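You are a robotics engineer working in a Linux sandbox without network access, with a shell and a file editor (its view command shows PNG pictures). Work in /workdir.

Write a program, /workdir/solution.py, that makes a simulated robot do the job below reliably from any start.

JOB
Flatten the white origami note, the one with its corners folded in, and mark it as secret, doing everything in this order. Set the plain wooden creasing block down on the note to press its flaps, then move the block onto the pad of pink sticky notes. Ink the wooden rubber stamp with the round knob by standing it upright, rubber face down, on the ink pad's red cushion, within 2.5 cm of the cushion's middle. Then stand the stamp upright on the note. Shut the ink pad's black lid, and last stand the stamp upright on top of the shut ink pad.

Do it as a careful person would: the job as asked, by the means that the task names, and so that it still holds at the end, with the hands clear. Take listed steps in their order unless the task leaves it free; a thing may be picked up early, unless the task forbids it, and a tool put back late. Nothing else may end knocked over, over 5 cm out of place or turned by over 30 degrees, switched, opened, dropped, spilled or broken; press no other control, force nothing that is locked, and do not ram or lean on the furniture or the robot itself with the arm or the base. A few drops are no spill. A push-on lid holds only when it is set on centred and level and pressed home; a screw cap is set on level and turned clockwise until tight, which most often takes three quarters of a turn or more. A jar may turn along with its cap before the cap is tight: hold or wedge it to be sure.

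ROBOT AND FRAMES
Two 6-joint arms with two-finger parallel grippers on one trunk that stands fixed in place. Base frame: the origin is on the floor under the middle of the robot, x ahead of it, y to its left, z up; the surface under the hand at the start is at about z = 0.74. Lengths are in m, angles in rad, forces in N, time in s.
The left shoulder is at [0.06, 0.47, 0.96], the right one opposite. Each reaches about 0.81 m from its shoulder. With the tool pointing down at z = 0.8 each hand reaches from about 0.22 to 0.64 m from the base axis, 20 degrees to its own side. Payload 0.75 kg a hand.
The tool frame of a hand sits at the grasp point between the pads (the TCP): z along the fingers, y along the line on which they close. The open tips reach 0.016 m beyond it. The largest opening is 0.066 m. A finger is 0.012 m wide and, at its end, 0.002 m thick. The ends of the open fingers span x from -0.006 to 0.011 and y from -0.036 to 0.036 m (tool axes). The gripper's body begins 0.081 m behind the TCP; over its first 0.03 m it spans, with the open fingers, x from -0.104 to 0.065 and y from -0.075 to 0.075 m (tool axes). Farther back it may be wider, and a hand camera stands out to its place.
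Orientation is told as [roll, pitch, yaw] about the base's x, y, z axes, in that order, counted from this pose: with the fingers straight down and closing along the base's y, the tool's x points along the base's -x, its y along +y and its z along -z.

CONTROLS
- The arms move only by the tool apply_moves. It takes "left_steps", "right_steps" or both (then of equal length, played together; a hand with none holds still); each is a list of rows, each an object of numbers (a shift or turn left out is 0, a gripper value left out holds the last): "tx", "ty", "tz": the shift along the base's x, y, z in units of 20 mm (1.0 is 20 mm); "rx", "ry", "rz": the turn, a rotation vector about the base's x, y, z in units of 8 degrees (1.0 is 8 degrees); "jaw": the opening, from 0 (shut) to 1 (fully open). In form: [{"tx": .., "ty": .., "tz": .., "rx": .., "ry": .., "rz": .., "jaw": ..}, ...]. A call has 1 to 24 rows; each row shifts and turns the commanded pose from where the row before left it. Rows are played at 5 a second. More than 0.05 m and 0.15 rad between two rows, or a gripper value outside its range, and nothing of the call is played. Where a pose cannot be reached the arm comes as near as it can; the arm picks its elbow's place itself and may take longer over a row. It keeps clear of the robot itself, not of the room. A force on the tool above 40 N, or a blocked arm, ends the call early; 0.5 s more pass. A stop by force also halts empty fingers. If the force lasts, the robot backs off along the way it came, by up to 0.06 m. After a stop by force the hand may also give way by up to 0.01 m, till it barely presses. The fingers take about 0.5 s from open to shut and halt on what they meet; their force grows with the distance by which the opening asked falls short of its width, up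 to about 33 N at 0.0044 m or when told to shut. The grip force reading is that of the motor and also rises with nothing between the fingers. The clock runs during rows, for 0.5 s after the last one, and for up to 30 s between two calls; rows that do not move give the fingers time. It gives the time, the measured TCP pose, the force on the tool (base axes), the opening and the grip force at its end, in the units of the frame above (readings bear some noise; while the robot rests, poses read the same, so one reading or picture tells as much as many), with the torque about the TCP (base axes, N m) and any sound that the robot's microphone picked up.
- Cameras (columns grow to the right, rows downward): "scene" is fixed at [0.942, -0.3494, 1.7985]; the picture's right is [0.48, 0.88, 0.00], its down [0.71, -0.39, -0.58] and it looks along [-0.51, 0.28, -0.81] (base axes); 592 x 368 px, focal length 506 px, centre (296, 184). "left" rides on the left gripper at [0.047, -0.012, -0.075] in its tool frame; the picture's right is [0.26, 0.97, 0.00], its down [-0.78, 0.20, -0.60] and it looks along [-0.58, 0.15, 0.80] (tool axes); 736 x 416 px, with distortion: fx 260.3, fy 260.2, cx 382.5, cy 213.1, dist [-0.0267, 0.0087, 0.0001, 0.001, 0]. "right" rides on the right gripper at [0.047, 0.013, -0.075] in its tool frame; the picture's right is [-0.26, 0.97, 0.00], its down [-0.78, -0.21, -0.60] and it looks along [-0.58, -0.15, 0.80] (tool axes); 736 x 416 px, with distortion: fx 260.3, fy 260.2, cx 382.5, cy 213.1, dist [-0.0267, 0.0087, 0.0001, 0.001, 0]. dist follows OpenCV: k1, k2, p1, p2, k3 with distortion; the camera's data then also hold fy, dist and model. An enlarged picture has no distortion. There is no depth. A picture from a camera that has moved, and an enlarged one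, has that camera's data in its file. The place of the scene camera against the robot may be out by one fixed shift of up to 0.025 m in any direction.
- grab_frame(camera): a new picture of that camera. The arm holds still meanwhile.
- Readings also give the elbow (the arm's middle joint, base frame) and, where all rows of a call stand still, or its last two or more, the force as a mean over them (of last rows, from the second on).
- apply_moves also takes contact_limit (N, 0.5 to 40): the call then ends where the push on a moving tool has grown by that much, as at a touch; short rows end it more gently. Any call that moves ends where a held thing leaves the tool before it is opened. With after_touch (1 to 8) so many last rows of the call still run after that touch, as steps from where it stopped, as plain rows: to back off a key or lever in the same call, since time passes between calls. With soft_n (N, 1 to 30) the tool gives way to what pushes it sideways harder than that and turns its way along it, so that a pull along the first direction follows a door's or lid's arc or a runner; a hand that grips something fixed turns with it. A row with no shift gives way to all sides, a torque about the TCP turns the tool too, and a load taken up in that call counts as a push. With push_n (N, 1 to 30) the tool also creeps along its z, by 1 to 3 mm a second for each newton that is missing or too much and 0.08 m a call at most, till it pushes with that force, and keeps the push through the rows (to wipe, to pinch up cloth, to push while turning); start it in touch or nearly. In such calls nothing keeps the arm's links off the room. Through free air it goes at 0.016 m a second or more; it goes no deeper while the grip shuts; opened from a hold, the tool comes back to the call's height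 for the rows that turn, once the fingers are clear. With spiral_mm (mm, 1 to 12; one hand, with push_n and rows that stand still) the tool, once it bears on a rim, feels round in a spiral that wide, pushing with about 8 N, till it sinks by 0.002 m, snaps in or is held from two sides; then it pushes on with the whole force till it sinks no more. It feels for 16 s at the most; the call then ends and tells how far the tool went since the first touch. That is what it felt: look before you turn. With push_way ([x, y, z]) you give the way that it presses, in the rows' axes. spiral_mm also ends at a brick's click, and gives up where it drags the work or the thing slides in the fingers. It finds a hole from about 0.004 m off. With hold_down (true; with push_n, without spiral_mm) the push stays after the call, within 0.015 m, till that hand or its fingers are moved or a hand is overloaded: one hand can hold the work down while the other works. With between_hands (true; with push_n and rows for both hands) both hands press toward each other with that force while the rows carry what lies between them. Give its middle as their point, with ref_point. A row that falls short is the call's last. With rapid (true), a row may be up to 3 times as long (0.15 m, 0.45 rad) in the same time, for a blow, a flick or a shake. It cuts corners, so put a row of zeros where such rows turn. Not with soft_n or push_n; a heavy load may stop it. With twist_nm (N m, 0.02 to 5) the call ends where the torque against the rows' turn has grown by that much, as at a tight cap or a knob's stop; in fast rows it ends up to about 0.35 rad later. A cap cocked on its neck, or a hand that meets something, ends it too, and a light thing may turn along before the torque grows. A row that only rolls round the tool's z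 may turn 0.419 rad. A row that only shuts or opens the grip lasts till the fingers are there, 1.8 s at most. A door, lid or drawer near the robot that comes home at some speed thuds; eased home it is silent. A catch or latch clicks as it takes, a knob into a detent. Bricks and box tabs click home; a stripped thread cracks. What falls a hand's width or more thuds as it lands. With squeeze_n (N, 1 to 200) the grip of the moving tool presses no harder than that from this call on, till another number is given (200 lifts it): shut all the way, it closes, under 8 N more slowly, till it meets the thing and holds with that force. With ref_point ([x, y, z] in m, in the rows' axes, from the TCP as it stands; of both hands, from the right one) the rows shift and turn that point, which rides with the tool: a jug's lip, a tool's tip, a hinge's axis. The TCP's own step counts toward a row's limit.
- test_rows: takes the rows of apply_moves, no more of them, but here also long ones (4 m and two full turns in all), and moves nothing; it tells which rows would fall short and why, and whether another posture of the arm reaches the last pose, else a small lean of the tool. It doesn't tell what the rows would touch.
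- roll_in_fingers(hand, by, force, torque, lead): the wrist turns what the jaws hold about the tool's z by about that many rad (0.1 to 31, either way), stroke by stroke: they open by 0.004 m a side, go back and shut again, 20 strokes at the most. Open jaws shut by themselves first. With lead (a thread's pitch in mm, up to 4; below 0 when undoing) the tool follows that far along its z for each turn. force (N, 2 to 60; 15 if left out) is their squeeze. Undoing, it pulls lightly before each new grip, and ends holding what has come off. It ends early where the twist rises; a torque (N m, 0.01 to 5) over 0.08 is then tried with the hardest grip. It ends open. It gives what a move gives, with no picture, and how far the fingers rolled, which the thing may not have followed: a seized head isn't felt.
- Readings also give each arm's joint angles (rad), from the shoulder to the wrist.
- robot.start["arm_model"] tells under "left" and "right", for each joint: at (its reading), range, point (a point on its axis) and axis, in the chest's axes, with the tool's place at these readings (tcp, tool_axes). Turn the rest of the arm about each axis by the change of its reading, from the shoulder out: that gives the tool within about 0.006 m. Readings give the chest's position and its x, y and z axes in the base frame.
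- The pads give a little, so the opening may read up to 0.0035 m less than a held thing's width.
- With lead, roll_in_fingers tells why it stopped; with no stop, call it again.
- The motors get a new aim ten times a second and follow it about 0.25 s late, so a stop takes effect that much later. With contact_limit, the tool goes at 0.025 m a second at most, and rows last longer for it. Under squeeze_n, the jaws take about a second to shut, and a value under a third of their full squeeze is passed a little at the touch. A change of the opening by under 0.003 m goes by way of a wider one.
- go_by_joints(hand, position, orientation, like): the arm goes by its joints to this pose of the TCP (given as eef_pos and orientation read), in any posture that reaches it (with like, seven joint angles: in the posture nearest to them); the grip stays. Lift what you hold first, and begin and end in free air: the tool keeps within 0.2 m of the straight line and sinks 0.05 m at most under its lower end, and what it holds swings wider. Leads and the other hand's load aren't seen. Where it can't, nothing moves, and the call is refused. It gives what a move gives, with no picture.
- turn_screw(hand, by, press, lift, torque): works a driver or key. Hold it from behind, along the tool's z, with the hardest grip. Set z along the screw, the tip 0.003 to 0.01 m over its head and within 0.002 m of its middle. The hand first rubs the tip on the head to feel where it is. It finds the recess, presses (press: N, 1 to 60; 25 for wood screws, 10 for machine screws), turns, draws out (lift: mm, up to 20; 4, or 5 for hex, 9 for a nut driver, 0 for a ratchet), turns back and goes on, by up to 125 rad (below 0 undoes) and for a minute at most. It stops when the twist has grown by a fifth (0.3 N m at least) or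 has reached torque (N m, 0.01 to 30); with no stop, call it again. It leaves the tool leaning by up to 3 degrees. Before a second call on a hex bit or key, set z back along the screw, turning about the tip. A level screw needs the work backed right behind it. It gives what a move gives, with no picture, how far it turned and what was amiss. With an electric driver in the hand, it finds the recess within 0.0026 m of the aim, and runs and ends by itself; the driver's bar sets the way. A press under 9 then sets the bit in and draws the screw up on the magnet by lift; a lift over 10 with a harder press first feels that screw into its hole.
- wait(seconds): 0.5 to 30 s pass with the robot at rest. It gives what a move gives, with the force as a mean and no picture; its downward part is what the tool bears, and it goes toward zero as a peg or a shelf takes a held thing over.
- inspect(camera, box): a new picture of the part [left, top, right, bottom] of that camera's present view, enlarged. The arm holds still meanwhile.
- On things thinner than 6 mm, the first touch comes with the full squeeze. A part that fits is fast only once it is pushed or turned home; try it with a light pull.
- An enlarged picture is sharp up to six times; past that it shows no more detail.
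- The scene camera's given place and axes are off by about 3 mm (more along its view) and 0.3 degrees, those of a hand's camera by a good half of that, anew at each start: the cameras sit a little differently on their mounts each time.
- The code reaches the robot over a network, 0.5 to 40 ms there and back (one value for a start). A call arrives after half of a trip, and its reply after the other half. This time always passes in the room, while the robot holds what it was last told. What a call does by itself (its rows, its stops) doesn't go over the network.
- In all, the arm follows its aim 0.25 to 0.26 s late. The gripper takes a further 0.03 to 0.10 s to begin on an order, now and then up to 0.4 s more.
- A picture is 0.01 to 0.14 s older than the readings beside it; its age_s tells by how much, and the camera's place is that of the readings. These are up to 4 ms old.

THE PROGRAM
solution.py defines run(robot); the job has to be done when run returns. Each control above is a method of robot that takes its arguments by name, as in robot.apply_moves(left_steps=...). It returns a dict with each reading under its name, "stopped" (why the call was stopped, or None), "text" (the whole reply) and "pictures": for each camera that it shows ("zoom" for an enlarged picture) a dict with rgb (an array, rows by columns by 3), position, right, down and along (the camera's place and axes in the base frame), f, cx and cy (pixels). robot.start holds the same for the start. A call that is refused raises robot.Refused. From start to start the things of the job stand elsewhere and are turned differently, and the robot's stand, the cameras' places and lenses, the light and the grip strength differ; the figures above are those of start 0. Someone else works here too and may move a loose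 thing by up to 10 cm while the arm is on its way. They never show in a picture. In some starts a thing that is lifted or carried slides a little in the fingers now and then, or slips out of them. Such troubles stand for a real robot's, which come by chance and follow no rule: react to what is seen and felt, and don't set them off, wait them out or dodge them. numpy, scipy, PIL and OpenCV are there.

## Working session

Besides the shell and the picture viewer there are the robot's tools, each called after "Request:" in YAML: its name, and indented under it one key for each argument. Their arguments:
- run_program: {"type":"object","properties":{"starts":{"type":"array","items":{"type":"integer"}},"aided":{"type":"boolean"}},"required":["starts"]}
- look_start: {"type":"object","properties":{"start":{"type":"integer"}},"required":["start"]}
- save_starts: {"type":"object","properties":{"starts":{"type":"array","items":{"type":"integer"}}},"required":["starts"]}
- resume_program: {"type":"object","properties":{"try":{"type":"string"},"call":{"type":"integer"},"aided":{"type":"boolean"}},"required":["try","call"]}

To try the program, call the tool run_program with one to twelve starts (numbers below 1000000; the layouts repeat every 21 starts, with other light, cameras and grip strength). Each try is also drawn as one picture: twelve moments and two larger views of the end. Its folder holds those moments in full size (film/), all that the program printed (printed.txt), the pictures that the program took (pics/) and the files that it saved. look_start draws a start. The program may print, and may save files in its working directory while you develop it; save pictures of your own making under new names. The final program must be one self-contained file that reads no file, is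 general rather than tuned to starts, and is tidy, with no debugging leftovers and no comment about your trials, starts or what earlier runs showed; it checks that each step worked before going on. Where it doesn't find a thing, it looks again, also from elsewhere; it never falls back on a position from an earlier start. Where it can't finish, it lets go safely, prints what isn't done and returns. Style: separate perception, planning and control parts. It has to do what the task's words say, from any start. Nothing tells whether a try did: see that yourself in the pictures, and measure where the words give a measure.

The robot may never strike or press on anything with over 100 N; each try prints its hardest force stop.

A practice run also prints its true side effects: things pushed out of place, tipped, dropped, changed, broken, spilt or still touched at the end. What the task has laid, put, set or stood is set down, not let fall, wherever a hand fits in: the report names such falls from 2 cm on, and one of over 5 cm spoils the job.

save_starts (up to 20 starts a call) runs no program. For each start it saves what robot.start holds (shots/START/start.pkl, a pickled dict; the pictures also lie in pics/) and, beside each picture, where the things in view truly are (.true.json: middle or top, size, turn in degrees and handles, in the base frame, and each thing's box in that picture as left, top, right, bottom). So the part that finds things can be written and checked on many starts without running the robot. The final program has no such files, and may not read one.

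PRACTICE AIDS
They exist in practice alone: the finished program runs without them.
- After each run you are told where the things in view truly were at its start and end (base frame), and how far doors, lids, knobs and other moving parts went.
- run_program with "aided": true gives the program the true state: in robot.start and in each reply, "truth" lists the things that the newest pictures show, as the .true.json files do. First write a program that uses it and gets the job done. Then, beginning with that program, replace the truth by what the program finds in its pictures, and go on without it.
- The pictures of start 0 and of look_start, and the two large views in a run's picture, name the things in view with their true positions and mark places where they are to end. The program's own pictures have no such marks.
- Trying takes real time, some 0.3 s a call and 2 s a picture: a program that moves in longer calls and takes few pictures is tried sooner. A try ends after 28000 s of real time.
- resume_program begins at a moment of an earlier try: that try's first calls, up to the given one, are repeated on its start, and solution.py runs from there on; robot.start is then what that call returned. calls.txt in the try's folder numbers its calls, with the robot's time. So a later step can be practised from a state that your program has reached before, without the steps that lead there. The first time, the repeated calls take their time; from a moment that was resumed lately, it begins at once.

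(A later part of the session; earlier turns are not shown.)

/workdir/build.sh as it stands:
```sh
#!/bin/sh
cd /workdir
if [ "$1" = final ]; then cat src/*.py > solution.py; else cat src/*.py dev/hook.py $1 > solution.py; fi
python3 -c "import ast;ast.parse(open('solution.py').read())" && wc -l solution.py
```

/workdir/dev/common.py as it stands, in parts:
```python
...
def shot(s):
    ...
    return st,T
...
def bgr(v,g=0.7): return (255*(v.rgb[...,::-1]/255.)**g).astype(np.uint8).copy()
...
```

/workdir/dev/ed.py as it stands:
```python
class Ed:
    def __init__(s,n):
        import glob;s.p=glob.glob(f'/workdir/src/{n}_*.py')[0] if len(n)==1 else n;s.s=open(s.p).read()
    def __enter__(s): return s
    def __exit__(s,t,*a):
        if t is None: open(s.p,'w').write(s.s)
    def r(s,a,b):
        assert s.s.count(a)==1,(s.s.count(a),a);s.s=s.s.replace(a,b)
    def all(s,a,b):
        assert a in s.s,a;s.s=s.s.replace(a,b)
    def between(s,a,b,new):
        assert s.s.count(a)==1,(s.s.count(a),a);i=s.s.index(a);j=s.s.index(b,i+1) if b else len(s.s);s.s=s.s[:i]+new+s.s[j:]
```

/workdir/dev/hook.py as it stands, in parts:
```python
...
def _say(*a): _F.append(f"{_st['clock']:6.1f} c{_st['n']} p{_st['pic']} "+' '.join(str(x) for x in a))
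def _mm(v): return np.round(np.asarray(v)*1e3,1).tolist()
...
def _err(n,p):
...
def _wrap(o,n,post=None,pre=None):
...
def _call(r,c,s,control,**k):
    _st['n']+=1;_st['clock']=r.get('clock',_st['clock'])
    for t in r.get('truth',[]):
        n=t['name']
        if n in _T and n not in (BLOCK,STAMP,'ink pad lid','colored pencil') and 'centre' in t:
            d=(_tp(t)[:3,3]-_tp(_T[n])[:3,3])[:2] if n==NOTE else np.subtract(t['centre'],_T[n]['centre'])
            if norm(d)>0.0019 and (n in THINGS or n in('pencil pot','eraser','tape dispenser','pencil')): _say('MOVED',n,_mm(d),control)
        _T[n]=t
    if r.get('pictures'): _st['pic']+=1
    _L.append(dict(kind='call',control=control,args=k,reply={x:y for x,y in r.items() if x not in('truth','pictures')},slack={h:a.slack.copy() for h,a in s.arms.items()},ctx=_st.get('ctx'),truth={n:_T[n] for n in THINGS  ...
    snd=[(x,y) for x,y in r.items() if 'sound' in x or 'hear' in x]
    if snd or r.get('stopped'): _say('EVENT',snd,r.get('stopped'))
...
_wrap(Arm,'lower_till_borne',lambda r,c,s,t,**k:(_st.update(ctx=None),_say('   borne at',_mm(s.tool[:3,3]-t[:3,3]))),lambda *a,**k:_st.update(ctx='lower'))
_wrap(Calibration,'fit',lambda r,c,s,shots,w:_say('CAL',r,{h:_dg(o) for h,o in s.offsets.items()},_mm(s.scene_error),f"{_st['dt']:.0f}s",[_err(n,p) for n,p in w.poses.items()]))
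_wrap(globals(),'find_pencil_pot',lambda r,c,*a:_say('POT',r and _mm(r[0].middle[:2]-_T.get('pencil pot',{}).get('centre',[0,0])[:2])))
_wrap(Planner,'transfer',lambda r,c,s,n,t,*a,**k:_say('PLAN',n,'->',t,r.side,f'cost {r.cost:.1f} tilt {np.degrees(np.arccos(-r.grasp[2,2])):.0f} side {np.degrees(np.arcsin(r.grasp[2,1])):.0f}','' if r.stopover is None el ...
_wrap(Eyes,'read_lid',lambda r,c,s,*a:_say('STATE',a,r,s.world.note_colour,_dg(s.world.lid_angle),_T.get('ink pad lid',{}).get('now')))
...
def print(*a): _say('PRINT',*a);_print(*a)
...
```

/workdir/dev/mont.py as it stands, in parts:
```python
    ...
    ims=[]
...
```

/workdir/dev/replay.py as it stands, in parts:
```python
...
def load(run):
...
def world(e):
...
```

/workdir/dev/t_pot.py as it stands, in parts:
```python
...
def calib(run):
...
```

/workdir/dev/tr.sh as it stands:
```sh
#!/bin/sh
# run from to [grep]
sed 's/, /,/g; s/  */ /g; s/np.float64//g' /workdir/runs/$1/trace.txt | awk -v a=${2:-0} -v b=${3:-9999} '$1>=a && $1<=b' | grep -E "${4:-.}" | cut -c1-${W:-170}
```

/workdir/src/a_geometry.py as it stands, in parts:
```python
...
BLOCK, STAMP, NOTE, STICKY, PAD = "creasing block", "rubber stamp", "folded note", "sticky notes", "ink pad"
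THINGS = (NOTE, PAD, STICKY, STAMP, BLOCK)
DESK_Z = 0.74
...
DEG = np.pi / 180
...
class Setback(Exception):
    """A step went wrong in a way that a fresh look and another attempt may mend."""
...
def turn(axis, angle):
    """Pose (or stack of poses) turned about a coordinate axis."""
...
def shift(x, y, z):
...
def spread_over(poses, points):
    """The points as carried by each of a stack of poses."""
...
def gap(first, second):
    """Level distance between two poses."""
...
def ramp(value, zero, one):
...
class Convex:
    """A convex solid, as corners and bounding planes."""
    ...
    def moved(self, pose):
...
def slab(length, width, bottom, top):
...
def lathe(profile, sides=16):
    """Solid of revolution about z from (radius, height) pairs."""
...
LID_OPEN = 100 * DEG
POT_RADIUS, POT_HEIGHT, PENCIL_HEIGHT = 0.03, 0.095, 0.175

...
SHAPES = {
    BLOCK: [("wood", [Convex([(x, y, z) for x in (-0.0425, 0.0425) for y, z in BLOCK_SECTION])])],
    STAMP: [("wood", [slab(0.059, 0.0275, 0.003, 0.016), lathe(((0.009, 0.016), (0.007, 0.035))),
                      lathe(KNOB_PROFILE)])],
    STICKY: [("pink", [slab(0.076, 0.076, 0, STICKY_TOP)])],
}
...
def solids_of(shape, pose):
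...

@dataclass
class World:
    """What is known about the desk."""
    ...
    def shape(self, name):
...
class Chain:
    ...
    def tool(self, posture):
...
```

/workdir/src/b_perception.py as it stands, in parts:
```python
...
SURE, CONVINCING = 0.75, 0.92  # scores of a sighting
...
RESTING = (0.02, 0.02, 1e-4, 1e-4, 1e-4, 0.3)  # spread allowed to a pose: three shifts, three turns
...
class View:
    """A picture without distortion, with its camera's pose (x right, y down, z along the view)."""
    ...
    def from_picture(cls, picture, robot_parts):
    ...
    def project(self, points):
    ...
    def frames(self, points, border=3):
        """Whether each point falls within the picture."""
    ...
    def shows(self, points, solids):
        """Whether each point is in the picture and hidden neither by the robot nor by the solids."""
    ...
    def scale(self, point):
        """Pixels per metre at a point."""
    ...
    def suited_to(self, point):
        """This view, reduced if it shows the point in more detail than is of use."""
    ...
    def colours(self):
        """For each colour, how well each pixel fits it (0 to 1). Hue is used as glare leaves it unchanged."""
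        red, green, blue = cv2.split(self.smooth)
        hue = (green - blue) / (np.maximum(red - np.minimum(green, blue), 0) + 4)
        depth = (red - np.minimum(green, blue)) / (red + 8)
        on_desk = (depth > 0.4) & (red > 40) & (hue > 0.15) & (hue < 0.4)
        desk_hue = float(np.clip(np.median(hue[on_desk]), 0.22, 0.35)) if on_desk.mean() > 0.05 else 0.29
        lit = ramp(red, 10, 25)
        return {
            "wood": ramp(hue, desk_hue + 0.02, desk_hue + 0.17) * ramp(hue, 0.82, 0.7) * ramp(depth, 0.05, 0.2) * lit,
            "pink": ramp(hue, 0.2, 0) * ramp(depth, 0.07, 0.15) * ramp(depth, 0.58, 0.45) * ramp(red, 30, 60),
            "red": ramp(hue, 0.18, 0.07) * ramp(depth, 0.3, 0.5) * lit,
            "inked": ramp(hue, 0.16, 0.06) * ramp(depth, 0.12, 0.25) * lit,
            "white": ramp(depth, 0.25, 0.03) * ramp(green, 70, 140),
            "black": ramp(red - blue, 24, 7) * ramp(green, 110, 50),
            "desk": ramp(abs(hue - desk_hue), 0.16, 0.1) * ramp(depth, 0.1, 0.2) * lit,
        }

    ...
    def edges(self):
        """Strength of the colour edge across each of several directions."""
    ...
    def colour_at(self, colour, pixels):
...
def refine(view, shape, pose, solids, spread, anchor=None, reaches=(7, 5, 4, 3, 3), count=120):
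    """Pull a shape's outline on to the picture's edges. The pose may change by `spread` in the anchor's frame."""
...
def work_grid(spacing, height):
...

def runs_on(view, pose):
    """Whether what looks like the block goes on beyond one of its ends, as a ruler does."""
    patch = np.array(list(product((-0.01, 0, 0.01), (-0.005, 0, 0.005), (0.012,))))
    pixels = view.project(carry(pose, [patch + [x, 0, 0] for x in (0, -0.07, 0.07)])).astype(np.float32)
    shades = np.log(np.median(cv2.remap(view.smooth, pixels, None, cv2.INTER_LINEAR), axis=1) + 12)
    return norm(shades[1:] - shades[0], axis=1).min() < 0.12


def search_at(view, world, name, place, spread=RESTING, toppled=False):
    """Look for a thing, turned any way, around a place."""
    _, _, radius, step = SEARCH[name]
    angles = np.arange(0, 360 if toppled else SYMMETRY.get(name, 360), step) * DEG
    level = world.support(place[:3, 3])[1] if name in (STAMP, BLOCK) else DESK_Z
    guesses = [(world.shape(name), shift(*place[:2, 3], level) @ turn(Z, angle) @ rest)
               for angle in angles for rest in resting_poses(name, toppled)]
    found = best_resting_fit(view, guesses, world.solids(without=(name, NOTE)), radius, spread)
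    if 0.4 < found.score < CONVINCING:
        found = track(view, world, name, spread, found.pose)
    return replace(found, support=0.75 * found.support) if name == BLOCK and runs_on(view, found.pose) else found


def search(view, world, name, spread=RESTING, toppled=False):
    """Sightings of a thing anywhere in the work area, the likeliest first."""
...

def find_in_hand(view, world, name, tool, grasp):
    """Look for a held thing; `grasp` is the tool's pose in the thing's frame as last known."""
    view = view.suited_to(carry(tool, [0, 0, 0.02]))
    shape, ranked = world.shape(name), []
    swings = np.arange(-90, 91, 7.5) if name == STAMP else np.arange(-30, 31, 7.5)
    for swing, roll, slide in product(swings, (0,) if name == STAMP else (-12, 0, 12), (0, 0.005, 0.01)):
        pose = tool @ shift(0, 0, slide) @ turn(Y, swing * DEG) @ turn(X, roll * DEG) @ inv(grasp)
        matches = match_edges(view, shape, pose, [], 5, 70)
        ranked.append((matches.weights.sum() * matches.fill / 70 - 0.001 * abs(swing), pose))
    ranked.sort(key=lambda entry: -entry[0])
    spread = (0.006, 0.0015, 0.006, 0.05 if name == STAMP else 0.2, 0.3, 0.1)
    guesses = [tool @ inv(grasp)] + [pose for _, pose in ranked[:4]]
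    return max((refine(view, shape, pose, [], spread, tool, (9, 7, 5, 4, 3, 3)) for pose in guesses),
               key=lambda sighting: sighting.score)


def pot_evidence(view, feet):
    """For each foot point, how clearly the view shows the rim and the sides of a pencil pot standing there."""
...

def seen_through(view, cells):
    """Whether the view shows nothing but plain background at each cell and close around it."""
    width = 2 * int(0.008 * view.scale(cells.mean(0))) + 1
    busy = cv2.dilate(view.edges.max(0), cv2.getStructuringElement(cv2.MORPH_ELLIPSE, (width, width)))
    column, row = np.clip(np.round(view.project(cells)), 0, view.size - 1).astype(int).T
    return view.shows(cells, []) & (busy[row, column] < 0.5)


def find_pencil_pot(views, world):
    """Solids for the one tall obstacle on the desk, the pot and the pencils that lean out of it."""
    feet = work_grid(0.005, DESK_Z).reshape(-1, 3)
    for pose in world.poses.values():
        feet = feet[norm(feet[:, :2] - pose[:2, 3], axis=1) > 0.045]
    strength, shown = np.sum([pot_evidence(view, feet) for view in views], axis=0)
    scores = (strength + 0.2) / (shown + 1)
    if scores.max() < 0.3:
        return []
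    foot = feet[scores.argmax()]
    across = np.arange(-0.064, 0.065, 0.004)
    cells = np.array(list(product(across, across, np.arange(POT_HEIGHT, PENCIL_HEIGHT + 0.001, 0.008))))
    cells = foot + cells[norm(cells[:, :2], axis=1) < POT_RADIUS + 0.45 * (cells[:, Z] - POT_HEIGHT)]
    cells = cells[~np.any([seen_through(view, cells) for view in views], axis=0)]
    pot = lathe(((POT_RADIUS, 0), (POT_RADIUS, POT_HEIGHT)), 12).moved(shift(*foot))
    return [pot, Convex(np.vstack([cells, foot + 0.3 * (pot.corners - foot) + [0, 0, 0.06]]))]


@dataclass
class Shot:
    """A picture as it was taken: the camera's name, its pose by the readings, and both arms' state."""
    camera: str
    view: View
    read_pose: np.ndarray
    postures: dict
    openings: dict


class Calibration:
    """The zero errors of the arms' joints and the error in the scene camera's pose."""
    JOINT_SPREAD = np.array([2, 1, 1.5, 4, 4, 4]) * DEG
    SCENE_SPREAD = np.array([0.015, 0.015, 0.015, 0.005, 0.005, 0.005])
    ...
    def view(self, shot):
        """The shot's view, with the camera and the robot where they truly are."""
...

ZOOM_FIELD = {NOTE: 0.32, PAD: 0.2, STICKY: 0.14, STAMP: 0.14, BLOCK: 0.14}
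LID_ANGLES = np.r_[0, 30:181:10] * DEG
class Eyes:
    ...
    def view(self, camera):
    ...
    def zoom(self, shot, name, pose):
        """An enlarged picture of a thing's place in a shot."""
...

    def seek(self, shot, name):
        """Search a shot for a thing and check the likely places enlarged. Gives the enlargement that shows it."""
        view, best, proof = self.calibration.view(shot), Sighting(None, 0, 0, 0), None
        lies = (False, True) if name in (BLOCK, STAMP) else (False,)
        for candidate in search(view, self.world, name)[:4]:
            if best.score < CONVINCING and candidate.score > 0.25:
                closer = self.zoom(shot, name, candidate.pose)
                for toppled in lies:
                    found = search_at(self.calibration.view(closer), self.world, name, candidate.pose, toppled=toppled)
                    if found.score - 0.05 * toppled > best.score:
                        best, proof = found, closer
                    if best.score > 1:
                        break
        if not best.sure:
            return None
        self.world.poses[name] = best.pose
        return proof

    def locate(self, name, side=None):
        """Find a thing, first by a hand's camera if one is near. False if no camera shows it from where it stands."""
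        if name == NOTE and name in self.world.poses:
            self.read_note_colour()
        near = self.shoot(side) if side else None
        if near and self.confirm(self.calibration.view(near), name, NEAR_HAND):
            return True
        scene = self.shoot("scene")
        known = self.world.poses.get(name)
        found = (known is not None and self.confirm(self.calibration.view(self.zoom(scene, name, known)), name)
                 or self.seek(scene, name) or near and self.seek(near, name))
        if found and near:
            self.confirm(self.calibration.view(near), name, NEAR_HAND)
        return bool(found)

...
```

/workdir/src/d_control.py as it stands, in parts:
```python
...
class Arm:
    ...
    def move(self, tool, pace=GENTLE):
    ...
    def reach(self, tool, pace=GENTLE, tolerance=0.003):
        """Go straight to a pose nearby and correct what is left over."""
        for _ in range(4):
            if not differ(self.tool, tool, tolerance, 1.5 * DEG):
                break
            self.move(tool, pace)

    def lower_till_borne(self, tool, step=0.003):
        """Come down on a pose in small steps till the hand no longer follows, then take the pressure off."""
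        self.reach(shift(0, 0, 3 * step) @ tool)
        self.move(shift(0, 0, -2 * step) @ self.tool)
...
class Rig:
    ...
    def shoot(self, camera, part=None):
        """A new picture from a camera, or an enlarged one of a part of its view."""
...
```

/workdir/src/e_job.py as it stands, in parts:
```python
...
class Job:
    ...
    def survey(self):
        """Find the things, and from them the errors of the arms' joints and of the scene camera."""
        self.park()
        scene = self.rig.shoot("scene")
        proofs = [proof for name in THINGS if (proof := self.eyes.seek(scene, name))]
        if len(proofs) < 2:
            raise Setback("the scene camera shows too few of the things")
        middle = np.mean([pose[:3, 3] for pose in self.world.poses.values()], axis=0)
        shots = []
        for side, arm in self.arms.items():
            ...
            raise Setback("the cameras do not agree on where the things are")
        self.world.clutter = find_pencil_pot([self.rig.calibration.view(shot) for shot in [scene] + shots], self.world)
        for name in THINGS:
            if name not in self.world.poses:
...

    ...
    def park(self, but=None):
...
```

View /workdir/dev/v/m1.png

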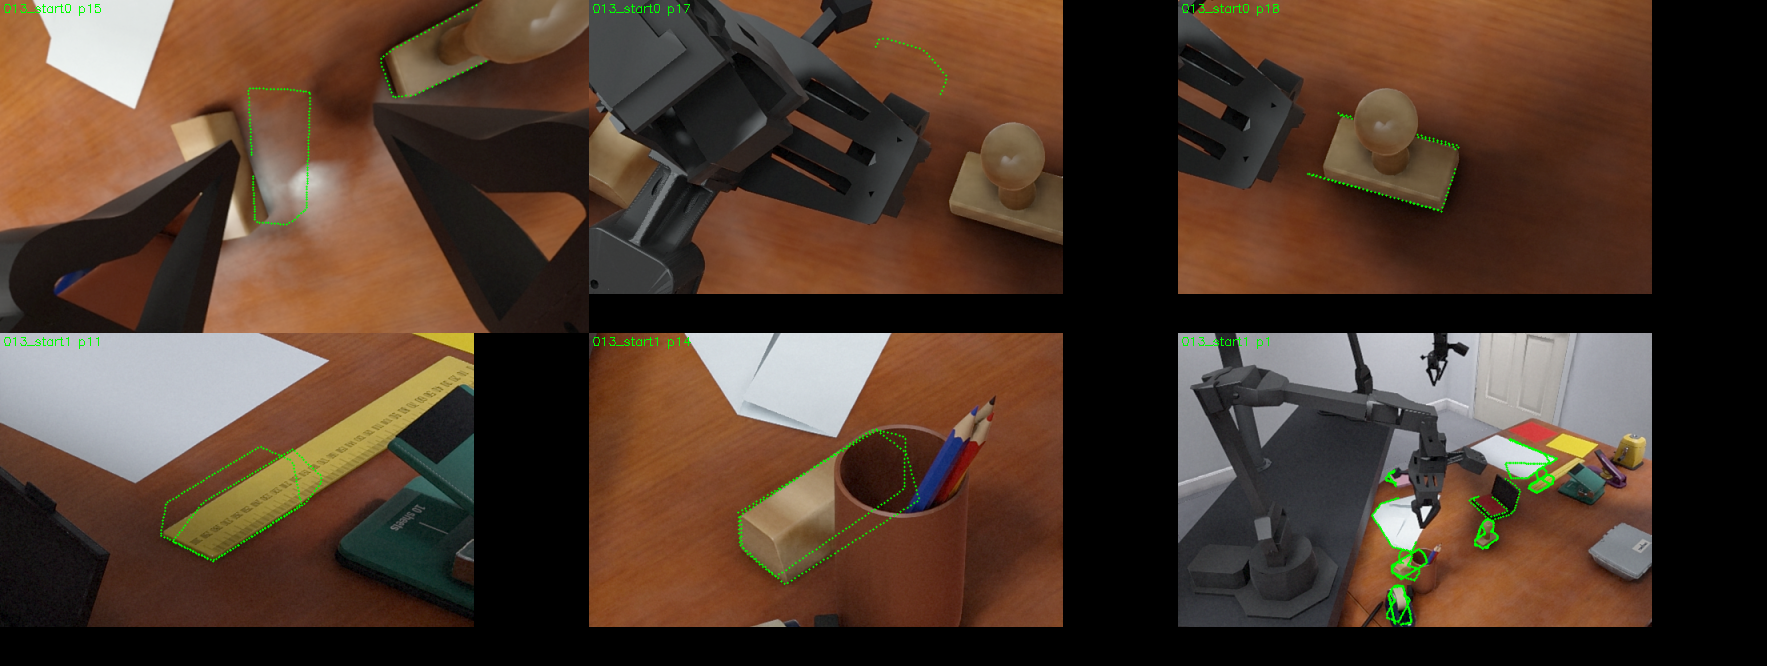

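```bash
cd /workdir/dev; cat > /tmp/t.py <<'E'
import sys;sys.path.insert(0,'.')
from common import *
names=set();rows=[];rel=None
for s in range(40):
    st,T=shot(s);names|=set(T)
    v=View.from_picture(st['pictures']['scene'],[]);r,g,b=cv2.split(v.smooth)
    hue=(g-b)/(np.maximum(r-np.minimum(g,b),0)+4);dep=(r-np.minimum(g,b))/(r+8)
    TT={t['name']:t for t in json.load(open(f'/workdir/shots/{s}/pics/000_scene.true.json'))['things']}
    out=[]
    for n in (BLOCK,STAMP,'ruler'):
        k=[x for x in TT if n in x]
        if not k: out.append('     -    ');continue
        l,t,rr,bb=TT[k[0]]['box'];h=hue[max(t,0):bb,max(l,0):rr].ravel();d=dep[max(t,0):bb,max(l,0):rr].ravel();m=(h>(.55 if n=='ruler' else .38))&(h<1)&(d>.22)
        out.append(f'{np.median(h[m]):.2f},{np.median(d[m]):.2f}' if m.sum()>20 else '     -    ')
    rows.append(f'{s:2d} '+' '.join(out))
for i in range(0,40,3): print(' || '.join(rows[i:i+3]))
print(names)
from t_pot import *
D,shots,cal,pid,sh=calib('013_start1');T=shots[pid]['truth'];c=np.r_[T['pencil pot']['centre'][:2],.87];ims=[]
for i in [1]+list(range(pid-5,pid+1)):
    v=cal.view(sh(i))
    if v.frames(c,-20):
        u=v.project(c).astype(int);im=np.hstack([cv2.getRectSubPix(x,(200,200),tuple(map(float,u))) for x in(bgr(v),cv2.cvtColor((v.edges.max(0)>0.5).astype(np.uint8)*255,cv2.COLOR_GRAY2BGR))]);ims.append(im);print(i,v.shows(c[None],[]))
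cv2.imwrite('v/m1.png',np.hstack(ims))
E
python3 /tmp/t.py
```

```text
Traceback (most recent call last):
  File "/tmp/t.py", line 13, in <module>
    l,t,rr,bb=TT[k[0]]['box'];h=hue[max(t,0):bb,max(l,0):rr].ravel();d=dep[max(t,0):bb,max(l,0):rr].ravel();m=(h>(.55 if n=='ruler' else .38))&(h<1)&(d>.22)
              ~~~~~~~~^^^^^^^
KeyError: 'box'
```

View /workdir/dev/v/m1.png

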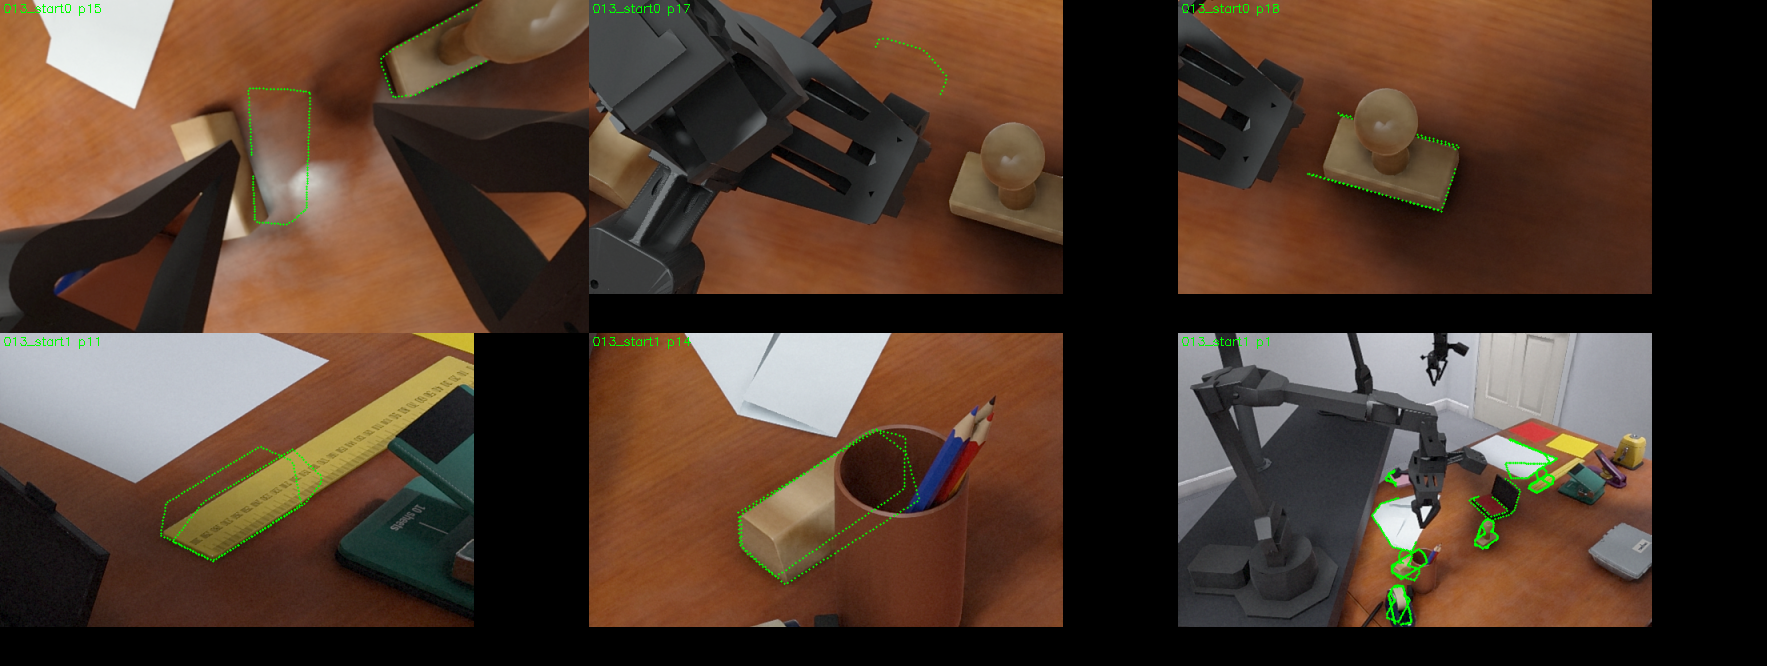

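```bash
cd /workdir/dev; sed -i "s/for x in TT if n in x\]/for x in TT if n in x and 'box' in TT[x]]/" /tmp/t.py; python3 /tmp/t.py
```

```text
 0 0.52,0.50 0.51,0.46      -     ||  1 0.50,0.47 0.46,0.46      -     ||  2 0.49,0.40 0.49,0.37      -    
 3 0.56,0.40 0.51,0.44      -     ||  4 0.53,0.39 0.49,0.41      -     ||  5 0.44,0.33 0.45,0.42      -    
 6 0.52,0.42 0.46,0.46      -     ||  7 0.48,0.51 0.45,0.52      -     ||  8 0.53,0.50 0.47,0.58      -    
 9 0.48,0.39 0.44,0.37      -     || 10 0.50,0.52 0.47,0.56      -     || 11 0.48,0.39 0.46,0.40      -    
12 0.45,0.49 0.44,0.45      -     || 13 0.51,0.46 0.48,0.46      -     || 14 0.47,0.50 0.44,0.50      -    
15 0.47,0.40 0.48,0.43      -     || 16 0.51,0.40 0.46,0.43      -     || 17 0.51,0.45 0.51,0.44      -    
18 0.53,0.46 0.47,0.49      -     || 19 0.52,0.47 0.50,0.49      -     || 20 0.50,0.54 0.47,0.53      -    
21 0.48,0.48 0.48,0.45      -     || 22 0.47,0.31 0.43,0.37      -     || 23 0.51,0.42 0.49,0.39      -    
24 0.50,0.50 0.45,0.52      -     || 25 0.46,0.35 0.45,0.39      -     || 26 0.41,0.33 0.41,0.48      -    
27 0.50,0.46 0.44,0.51      -     || 28 0.54,0.51 0.47,0.53      -     || 29 0.55,0.43 0.49,0.48 0.78,0.64
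30 0.51,0.53 0.47,0.54      -     || 31 0.48,0.51 0.46,0.46      -     || 32 0.49,0.49 0.47,0.45      -    
33 0.49,0.49 0.47,0.48      -     || 34 0.49,0.45 0.46,0.44 0.74,0.69 || 35 0.43,0.48 0.41,0.41      -    
36 0.51,0.38 0.46,0.42      -     || 37 0.47,0.33 0.45,0.41      -     || 38 0.46,0.52 0.43,0.42      -    
39 0.53,0.39 0.46,0.47      -    
{'crayon case lid', 'hole punch', 'pen cap', 'creasing block', 'sketch pad', 'rubber stamp', 'pencil pot', 'eraser', 'black pen', 'tape spool', 'tape roll', 'paste tub', 'sticky notes', 'index card', 'tape dispenser', 'colored pencil', 'letter sheet', 'hole punch lever', 'folded note', 'ink pad lid', 'paste brush', 'used-up tape core', 'ink pad', 'pencil', 'ruler'}
1 [ True]
15 [False]
16 [False]
17 [False]
19 [False]
20 [ True]
```

View /workdir/dev/v/m1.png

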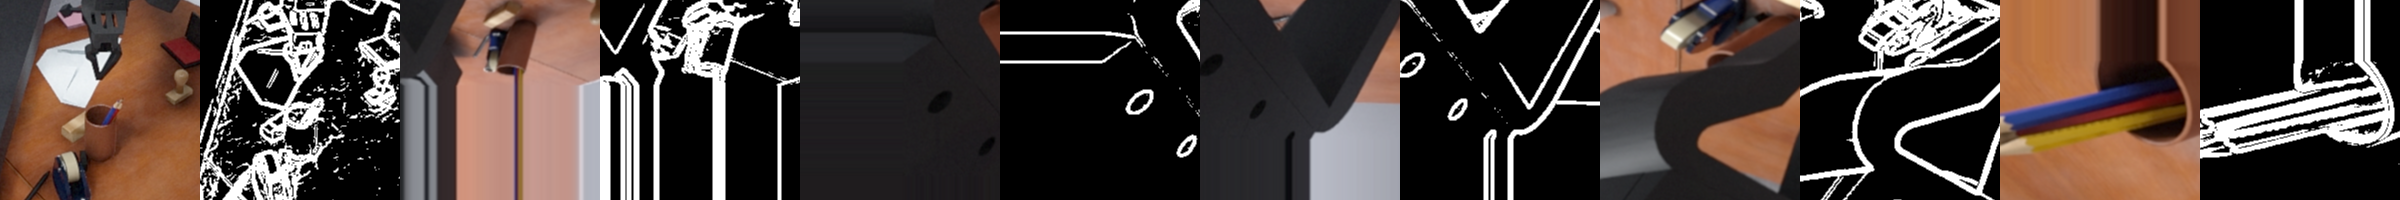

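```bash
cd /workdir; cat > /tmp/e1.py <<'E'
from ed import Ed
with Ed('a') as e:
    e.r('''THINGS = (''','''POT = "pencil pot"
THINGS = (''')
    e.r('0.03, 0.095, 0.175','0.03, 0.095, 0.17')
with Ed('b') as e:
    e.r('''            "wood": ramp(hue, desk_hue + 0.02, desk_hue + 0.17) * ramp(hue, 0.82, 0.7) * ramp(depth, 0.05, 0.2) * lit,''',
        '''            "wood": ramp(hue, desk_hue + 0.02, desk_hue + 0.17) * (1 - yellow) * ramp(depth, 0.05, 0.2) * lit,''')
    e.r('''        lit = ramp(red, 10, 25)
''','''        lit, yellow = ramp(red, 10, 25), np.maximum(ramp(hue, 0.7, 0.82), ramp(hue + depth / 2, 0.9, 1))
''')
    e.between('def runs_on','def search_at','''def plausible(view, world, name, pose):
    """Whether a wooden thing can be at a pose: clear of the other one, and wood-coloured to its middle."""
    other = {STAMP: BLOCK, BLOCK: STAMP}.get(name)
    if other is None:
        return True
    core = np.vstack([(solid.corners + solid.middle) / 2 for solid in solids_of(SHAPES[name], pose)])
    core = core[view.shows(core, world.solids(without=(name, NOTE)))]
    return (len(core) > 0 and view.colour_at("wood", view.project(core)[None]).mean() > 0.25
            and (other not in world.poses or gap(world.poses[other], pose) > 0.03))


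''')
    e.r('''replace(found, support=0.75 * found.support) if name == BLOCK and runs_on(view, found.pose) else found''','''found if plausible(view, world, name, found.pose) else replace(found, support=found.support / 2)''')
    e.r('''def find_in_hand(''','''def consensus(views, world, name):
    """The pose of a thing on which most views agree; None unless two of them do."""
    solids = world.solids(without=(name, NOTE))

    def votes(pose):
        found = [refine(view.suited_to(pose[:3, 3]), world.shape(name), pose, solids, RESTING) for view in views]
        return sum(sighting.score for sighting in found if sighting.sure and gap(sighting.pose, pose) < 0.012)

    rated = [(votes(world.poses[name]), world.poses[name])] if name in world.poses else [(0, None)]
    if rated[0][0] < 2.5:
        rated += [(votes(sighting.pose), sighting.pose) for view in views
                  for sighting in search(view, world, name)[:2] if sighting.sure]
    most, pose = max(rated, key=lambda entry: entry[0])
    return pose if most > 2 * SURE else None


def find_in_hand(''')
    e.between('def seen_through','@dataclass\nclass Shot','''def find_pencil_pot(views, world):
    """The pose of the one tall obstacle on the desk; None if there is none."""
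    feet = work_grid(0.005, DESK_Z).reshape(-1, 3)
    for pose in world.poses.values():
        feet = feet[norm(feet[:, :2] - pose[:2, 3], axis=1) > 0.045]
    strength, shown = np.sum([pot_evidence(view, feet) for view in views], axis=0)
    scores = (strength + 0.2) / (shown + 1)
    return shift(*feet[scores.argmax()]) if scores.max() > 0.3 else None


def seen_through(view, points):
    """Whether the view shows nothing but plain background at each point and close around it."""
    width = 2 * int(0.008 * view.scale(points.mean(0))) + 1
    busy = cv2.blur((view.edges.max(0) > 0.5).astype(np.float32), (width, width))
    column, row = np.clip(np.round(view.project(points)), 0, view.size - 1).astype(int).T
    return view.shows(points, []) & (busy[row, column] < 0.04)


def pot_solids(views, pose):
    """The pot, and the room taken by every way of leaning out of it that no view rules out for a pencil."""
    heights = np.linspace(POT_HEIGHT, PENCIL_HEIGHT, 12)
    pencil = np.column_stack([0.49 * heights - 0.023, np.zeros_like(heights), heights])
    pencils = spread_over(pose @ turn(Z, np.arange(0, 360, 10) * DEG), pencil)
    ruled_out = np.any([seen_through(view, pencils.reshape(-1, 3)).reshape(len(pencils), -1).mean(1) > 0.4
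                        for view in views], axis=0)
    points = (pencils if ruled_out.all() else pencils[~ruled_out])[:, [0, -1]].reshape(-1, 1, 3)
    return [lathe(((POT_RADIUS, 0), (POT_RADIUS, POT_HEIGHT)), 12).moved(pose),
            Convex((points + slab(0.008, 0.008, -0.004, 0.004).corners).reshape(-1, 3))]


''')
    e.r('STAMP: 0.14, BLOCK: 0.14}','STAMP: 0.14, BLOCK: 0.14, POT: 0.22}')
    e.r('''    def seek(self, shot, name):''','''    def seek(self, shot, name, upright=False):''')
    e.r('''(False, True) if name in (BLOCK, STAMP) else (False,)''','''(False, True) if name in (BLOCK, STAMP) and not upright else (False,)''')
    e.r('''if found.score - 0.05 * toppled > best.score:''','''if found.score - 0.05 * toppled > best.score and found.shown > 0.55:''')
    e.r('''    def locate(self, name, side=None):''','''    def cross_check(self, shots):
        """Find the pencil pot, and keep only those places of the wooden things on which the shots agree."""
        views = [self.calibration.view(shot) for shot in shots]
        pot = find_pencil_pot(views, self.world)
        if pot is not None:
            closer = self.calibration.view(self.zoom(self.shoot("scene"), POT, pot @ shift(0, 0, 0.08)))
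            self.world.clutter = pot_solids(views + [closer], pot)
        for name in (STAMP, BLOCK):
            self.world.poses[name] = consensus(views, self.world, name)
            if self.world.poses[name] is None:
                del self.world.poses[name]

    def locate(self, name, side=None):''')
with Ed('d') as e:
    e.r('''            self.move(tool, pace)

''','''            self.move(tool, pace)
            if norm(self.tool[:3, 3] - tool[:3, 3]) > 0.014:
                raise Setback(f"the {self.side} hand falls short of where it should go")

''')
with Ed('e') as e:
    e.r('self.eyes.seek(scene, name))]','self.eyes.seek(scene, name, upright=True))]')
    e.r('''        self.world.clutter = find_pencil_pot([self.rig.calibration.view(shot) for shot in [scene] + shots], self.world)
''','''        self.park()
        self.eyes.cross_check([scene] + shots + [self.rig.shoot(side) for side in self.arms])
''')
with Ed('dev/hook.py') as e:
    e.between("_wrap(globals(),'find_pencil_pot'","_wrap(Planner,'transfer'","""_wrap(globals(),'pot_solids',lambda r,c,*a:_say('POT',_mm(r[0].middle[:2]-_T.get('pencil pot',{}).get('centre',[0,0])[:2]),[int(1e3*((r[1].corners-r[0].middle)@turn(Z,a*np.pi/4)[:3,0]).max()) for a in range(8)]))
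_wrap(globals(),'consensus',lambda r,c,v,w,n:_say('CONS',n,_err(n,r),r is None,f"{_st['dt']:.0f}s"))
""")
    e.r("n not in (BLOCK,STAMP,'ink pad lid','colored pencil')","not (n in (BLOCK,STAMP) and any(norm(a.tool[:3,3]-t['centre'])<0.04 and a.opening<0.04 for a in s.arms.values()))")
    e.r("norm(d)>0.0019 and","norm(d)>(0.009 if n in(BLOCK,STAMP) else 0.0039) and")
    e.r("_say('CAL',r,","_say('CAL',np.round(list(r.values()),2),")
E
PYTHONPATH=dev python3 /tmp/e1.py; ./build.sh; cat > dev/sm.sh <<'E'
#!/bin/sh
for d in /workdir/runs/$1*; do r=$(basename $d); echo "== $r"; /workdir/dev/tr.sh $r 0 9999 "${2:-MOVED|EVENT|LETGO|PLAN|PRINT|POT|HOOK|END}" | sed "s/^ *\([0-9]*\)\.[0-9] c[0-9]* /\1 /; s/apply_moves//; s/rubber //; s/folded //; s/creasing //; s/true underside//; s/Trying again,as/!/; s/PRINT //; s/PLAN //; s/sticky notes/sticky/; s/ink pad/pad/; s/ side -*0 //; s/cost //; s/EVENT \[('heard','\([a-z]*\)')\] None/\1/" | cut -c1-90 | tr '\n' '|'; echo; done
E
chmod +x dev/sm.sh
```

```text
1844 solution.py
```

Request:
run_program:
  starts: [1,4,8,11]
  aided: true

```text
start 1: the program ran to its end; ended at 317 s after 163 calls; force stops 0; side effects: none; picture: runs/014_start1/film.png
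truly, at the start (base frame, m): creasing block middle [0.308, -0.312, 0.752], turned 49.0 degrees; folded note middle [0.283, -0.1, 0.744], its own corners [[0.296, -0.067, 0.761], [0.279, -0.134, 0.76], [0.257, -0.237, 0.752], [0.327, 0.033, 0.751]], 58% lying open; sticky notes middle [0.248, 0.105, 0.745], turned 120.0 degrees; rubber stamp middle [0.511, -0.199, 0.777], turned -135.0 degrees; ink pad middle [0.535, -0.032, 0.746], turned -60.0 degrees; ink pad lid middle [0.578, -0.007, 0.784], turned to 100.1 degrees (shut 0.0, open 178.0); pencil middle [0.367, -0.381, 0.827], turned -134.0 degrees; colored pencil middle [0.361, -0.387, 0.826], turned -135.0 degrees; colored pencil middle [0.355, -0.393, 0.827], turned -136.0 degrees; pencil pot middle [0.348, -0.374, 0.788], turned -135.0 degrees; eraser middle [0.319, -0.407, 0.749], turned -79.0 degrees; tape spool middle [0.298, -0.455, 0.784], turned -65.0 degrees; tape roll middle [0.296, -0.451, 0.783], turned -65.0 degrees; tape dispenser middle [0.297, -0.455, 0.768], turned -65.0 degrees; pen cap middle [0.251, -0.45, 0.745], turned 157.0 degrees; black pen middle [0.228, -0.504, 0.745], turned 157.0 degrees
truly, at the end (base frame, m): creasing block middle [0.325, -0.337, 0.752], turned 32.0 degrees; folded note middle [0.283, -0.1, 0.744], its own corners [[0.296, -0.067, 0.761], [0.279, -0.134, 0.76], [0.257, -0.237, 0.752], [0.327, 0.033, 0.751]], 58% lying open; sticky notes middle [0.248, 0.105, 0.745], turned 120.0 degrees; rubber stamp middle [0.511, -0.199, 0.777], turned -135.0 degrees; ink pad middle [0.535, -0.032, 0.746], turned -60.0 degrees; ink pad lid middle [0.578, -0.007, 0.784], turned to 100.1 degrees (shut 0.0, open 178.0); colored pencil middle [0.355, -0.393, 0.827], turned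 -136.0 degrees; colored pencil middle [0.361, -0.387, 0.826], turned -135.0 degrees; pencil middle [0.367, -0.381, 0.827], turned -134.0 degrees; pencil pot middle [0.348, -0.374, 0.788], turned -135.0 degrees; tape spool middle [0.298, -0.455, 0.784], turned -65.0 degrees; tape roll middle [0.296, -0.451, 0.783], turned -65.0 degrees; tape dispenser middle [0.297, -0.455, 0.768], turned -65.0 degrees; eraser middle [0.319, -0.407, 0.749], turned -79.0 degrees; pen cap middle [0.251, -0.45, 0.745], turned 157.0 degrees; black pen middle [0.228, -0.504, 0.745], turned 157.0 degrees
truly, parts that move: ink pad lid turns from 0 (shut) to 178 (open) degrees: 100.1 at the start, 100.1 to 100.1 on the way, 100.1 at the end; crayon case lid turns from 0 (shut) to 115 (open) degrees: -0 at the start, -0 to -0 on the way, -0 at the end
Trying again, as the creasing block is not held properly.
Trying again, as the right arm was stopped: stopped in row 3 (right hand): the held thing left the tool; the commanded pose is now the measured one.
Trying again, as no hand can take the creasing block to the folded note.
Trying again, as no hand can take the creasing block to the folded note.
Trying again, as no hand can take the creasing block to the folded note.
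Trying again, as no hand can take the creasing block to the folded note.
Trying again, as no hand can take the creasing block to the folded note.
Trying again, as no hand can take the creasing block to the folded note.
Stopped, as too many attempts went wrong. Not done: set the block on the note; move the block on to the sticky notes; ink the stamp; stand the stamp on the note; shut the ink pad; stand the stamp on the shut ink pad; check that all has stayed in place.

start 4: the program ran to its end; ended at 259 s after 208 calls; force stops 0; side effects: none; picture: runs/014_start4/film.png
truly, at the start (base frame, m): creasing block middle [0.495, -0.304, 0.752], turned 77.0 degrees; folded note middle [0.283, -0.1, 0.744], its own corners [[0.296, -0.067, 0.761], [0.279, -0.134, 0.76], [0.257, -0.237, 0.752], [0.327, 0.033, 0.751]], 58% lying open; sticky notes middle [0.25, 0.095, 0.745], turned 8.0 degrees; rubber stamp middle [0.478, -0.222, 0.777], turned -135.0 degrees; ink pad middle [0.432, 0.074, 0.746], turned -102.0 degrees; ink pad lid middle [0.481, 0.064, 0.784], turned to 100.1 degrees (shut 0.0, open 178.0); pencil middle [0.367, -0.381, 0.827], turned -134.0 degrees; colored pencil middle [0.361, -0.387, 0.826], turned -135.0 degrees; colored pencil middle [0.355, -0.393, 0.827], turned -136.0 degrees; pencil pot middle [0.348, -0.374, 0.788], turned -135.0 degrees; tape spool middle [0.298, -0.455, 0.784], turned -65.0 degrees; tape roll middle [0.296, -0.451, 0.783], turned -65.0 degrees; tape dispenser middle [0.297, -0.455, 0.768], turned -65.0 degrees; black pen middle [0.228, -0.504, 0.745], turned 157.0 degrees
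truly, at the end (base frame, m): creasing block middle [0.246, 0.095, 0.762], turned -50.0 degrees; folded note middle [0.294, -0.098, 0.744], its own corners [[0.305, -0.065, 0.761], [0.291, -0.132, 0.76], [0.274, -0.236, 0.751], [0.331, 0.037, 0.751]], 58% lying open; sticky notes middle [0.25, 0.095, 0.745], turned 8.0 degrees; rubber stamp middle [0.434, 0.074, 0.794], turned -10.0 degrees; ink pad middle [0.433, 0.075, 0.746], turned -102.0 degrees; ink pad lid middle [0.432, 0.075, 0.755], turned to -0.0 degrees (shut 0.0, open 178.0); colored pencil middle [0.355, -0.393, 0.827], turned -136.0 degrees; pencil middle [0.367, -0.381, 0.827], turned -134.0 degrees; colored pencil middle [0.361, -0.387, 0.826], turned -135.0 degrees; pencil pot middle [0.348, -0.374, 0.788], turned -135.0 degrees; tape spool middle [0.298, -0.455, 0.784], turned -65.0 degrees; tape roll middle [0.296, -0.451, 0.783], turned -65.0 degrees; eraser middle [0.319, -0.407, 0.749], turned -79.0 degrees; tape dispenser middle [0.297, -0.455, 0.768], turned -65.0 degrees; black pen middle [0.228, -0.504, 0.745], turned 157.0 degrees; used-up tape core middle [0.237, -0.619, 0.749], turned -135.0 degrees
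truly, parts that move: ink pad lid turns from 0 (shut) to 178 (open) degrees: 100.1 at the start, -0 to 100.2 on the way, -0 at the end; crayon case lid turns from 0 (shut) to 115 (open) degrees: -0 at the start, -0 to -0 on the way, -0 at the end; hole punch lever turns from 0 (shut) to 27 (open) degrees: -0 at the start, -0 to -0 on the way, -0 at the end

start 8: the program ran to its end; ended at 226 s after 205 calls; force stops 0; side effects: none; picture: runs/014_start8/film.png
truly, at the start (base frame, m): creasing block middle [0.604, -0.154, 0.752], turned -97.0 degrees; folded note middle [0.421, -0.12, 0.744], its own corners [[0.407, -0.088, 0.761], [0.442, -0.147, 0.76], [0.499, -0.236, 0.752], [0.357, 0.005, 0.751]], 58% lying open; sticky notes middle [0.277, -0.009, 0.745], turned -178.0 degrees; rubber stamp middle [0.572, 0.116, 0.777], turned -90.0 degrees; ink pad middle [0.496, 0.206, 0.746], turned 89.0 degrees; ink pad lid middle [0.446, 0.207, 0.784], turned to 100.1 degrees (shut 0.0, open 178.0); index card middle [0.39, -0.615, 0.74], its own corners [[0.348, -0.554, 0.74], [0.357, -0.681, 0.74], [0.432, -0.676, 0.74], [0.423, -0.549, 0.74]], 100% lying open; index card middle [0.385, -0.76, 0.74], its own corners [[0.35, -0.695, 0.74], [0.344, -0.821, 0.74], [0.42, -0.825, 0.74], [0.426, -0.699, 0.74]], 100% lying open; eraser middle [0.48, -0.79, 0.746], turned -20.0 degrees; letter sheet middle [0.37, 0.425, 0.74], its own corners [[0.225, 0.525, 0.74], [0.236, 0.31, 0.74], [0.515, 0.325, 0.74], [0.504, 0.54, 0.74]], 100% lying open; paste brush middle [0.57, -0.72, 0.745], turned -28.0 degrees; ruler middle [0.572, 0.445, 0.741], turned -88.0 degrees; sketch pad middle [0.445, -0.925, 0.746], turned -88.0 degrees; hole punch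 lever middle [0.698, 0.4, 0.795], turned to -0.0 degrees (shut 0.0, open 27.0); hole punch middle [0.687, 0.399, 0.762], turned -84.0 degrees; paste tub middle [0.72, -0.73, 0.755], turned -90.0 degrees
truly, at the end (base frame, m): creasing block middle [0.281, -0.007, 0.762], turned -58.0 degrees; folded note middle [0.424, -0.106, 0.744], its own corners [[0.417, -0.072, 0.761], [0.44, -0.137, 0.76], [0.478, -0.235, 0.752], [0.387, 0.029, 0.751]], 58% lying open; sticky notes middle [0.281, -0.008, 0.745], turned -178.0 degrees; rubber stamp middle [0.497, 0.211, 0.794], turned 180.0 degrees; ink pad middle [0.498, 0.206, 0.746], turned 89.0 degrees; ink pad lid middle [0.498, 0.206, 0.755], turned to -0.0 degrees (shut 0.0, open 178.0); letter sheet middle [0.37, 0.425, 0.74], its own corners [[0.225, 0.525, 0.74], [0.236, 0.31, 0.74], [0.515, 0.325, 0.74], [0.504, 0.54, 0.74]], 100% lying open; index card middle [0.39, -0.615, 0.74], its own corners [[0.348, -0.554, 0.74], [0.357, -0.681, 0.74], [0.432, -0.676, 0.74], [0.423, -0.549, 0.74]], 100% lying open; pen cap middle [0.646, -0.391, 0.745], turned -158.0 degrees; colored pencil middle [0.679, -0.277, 0.827], turned -91.0 degrees; tape spool middle [0.683, -0.361, 0.784], turned -20.0 degrees; tape roll middle [0.679, -0.36, 0.783], turned -20.0 degrees; colored pencil middle [0.679, -0.269, 0.826], turned -90.0 degrees; pencil middle [0.679, -0.26, 0.827], turned -89.0 degrees; pencil pot middle [0.661, -0.269, 0.788], turned -90.0 degrees; black pen middle [0.668, -0.446, 0.745], turned -158.0 degrees
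truly, parts that move: ink pad lid turns from 0 (shut) to 178 (open) degrees: 100.1 at the start, -0 to 100.1 on the way, -0 at the end; hole punch lever turns from 0 (shut) to 27 (open) degrees: -0 at the start, -0 to -0 on the way, -0 at the end; embosser lever turns from 0 (shut) to 18 (open) degrees: -0 at the start, -0 to -0 on the way, -0 at the end; crayon case lid turns from 0 (shut) to 115 (open) degrees: -0 at the start, -0 to -0 on the way, -0 at the end

start 11: the program ran to its end; ended at 284 s after 225 calls; force stops 0; side effects: none; picture: runs/014_start11/film.png
truly, at the start (base frame, m): creasing block middle [0.342, -0.338, 0.752], turned -61.0 degrees; folded note middle [0.248, -0.135, 0.744], its own corners [[0.261, -0.103, 0.761], [0.244, -0.169, 0.76], [0.221, -0.272, 0.752], [0.291, -0.002, 0.751]], 58% lying open; sticky notes middle [0.31, 0.154, 0.745], turned -66.0 degrees; rubber stamp middle [0.549, -0.24, 0.777], turned -135.0 degrees; ink pad middle [0.499, 0.047, 0.746], turned 164.0 degrees; ink pad lid middle [0.485, -0.001, 0.784], turned to 100.1 degrees (shut 0.0, open 178.0); pencil middle [0.331, -0.417, 0.827], turned -134.0 degrees; colored pencil middle [0.326, -0.422, 0.826], turned -135.0 degrees; colored pencil middle [0.32, -0.428, 0.827], turned -136.0 degrees; pencil pot middle [0.313, -0.409, 0.788], turned -135.0 degrees; eraser middle [0.283, -0.443, 0.749], turned -79.0 degrees; tape spool middle [0.263, -0.491, 0.784], turned -65.0 degrees; tape roll middle [0.261, -0.487, 0.783], turned -65.0 degrees; tape dispenser middle [0.262, -0.49, 0.768], turned -65.0 degrees; letter sheet middle [0.597, 0.286, 0.74], its own corners [[0.566, 0.46, 0.74], [0.421, 0.3, 0.74], [0.629, 0.113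, 0.74], [0.773, 0.273, 0.74]], 100% lying open; pen cap middle [0.215, -0.486, 0.745], turned 157.0 degrees
truly, at the end (base frame, m): creasing block middle [0.308, 0.144, 0.762], turned -113.0 degrees; folded note middle [0.211, -0.136, 0.744], its own corners [[0.229, -0.107, 0.761], [0.201, -0.169, 0.76], [0.161, -0.267, 0.752], [0.277, -0.012, 0.751]], 58% lying open; sticky notes middle [0.317, 0.149, 0.745], turned -66.0 degrees; rubber stamp middle [0.502, 0.047, 0.794], turned 1.0 degrees; ink pad middle [0.501, 0.046, 0.746], turned 164.0 degrees; ink pad lid middle [0.501, 0.047, 0.755], turned to -0.0 degrees (shut 0.0, open 178.0); pencil middle [0.331, -0.417, 0.827], turned -134.0 degrees; colored pencil middle [0.32, -0.428, 0.827], turned -136.0 degrees; colored pencil middle [0.326, -0.422, 0.826], turned -135.0 degrees; pencil pot middle [0.313, -0.409, 0.788], turned -135.0 degrees; tape spool middle [0.263, -0.491, 0.784], turned -65.0 degrees; tape roll middle [0.261, -0.487, 0.783], turned -65.0 degrees; eraser middle [0.283, -0.443, 0.749], turned -79.0 degrees; tape dispenser middle [0.262, -0.49, 0.768], turned -65.0 degrees; black pen middle [0.192, -0.54, 0.745], turned 157.0 degrees; used-up tape core middle [0.202, -0.654, 0.749], turned -135.0 degrees
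truly, parts that move: ink pad lid turns from 0 (shut) to 178 (open) degrees: 100.1 at the start, -0 to 100.2 on the way, -0 at the end; crayon case lid turns from 0 (shut) to 115 (open) degrees: -0 at the start, -0 to -0 on the way, -0 at the end; hole punch lever turns from 0 (shut) to 27 (open) degrees: -0 at the start, -0 to -0 on the way, -0 at the end; embosser lever turns from 0 (shut) to 18 (open) degrees: -0 at the start, -0 to -0 on the way, -0 at the end
```

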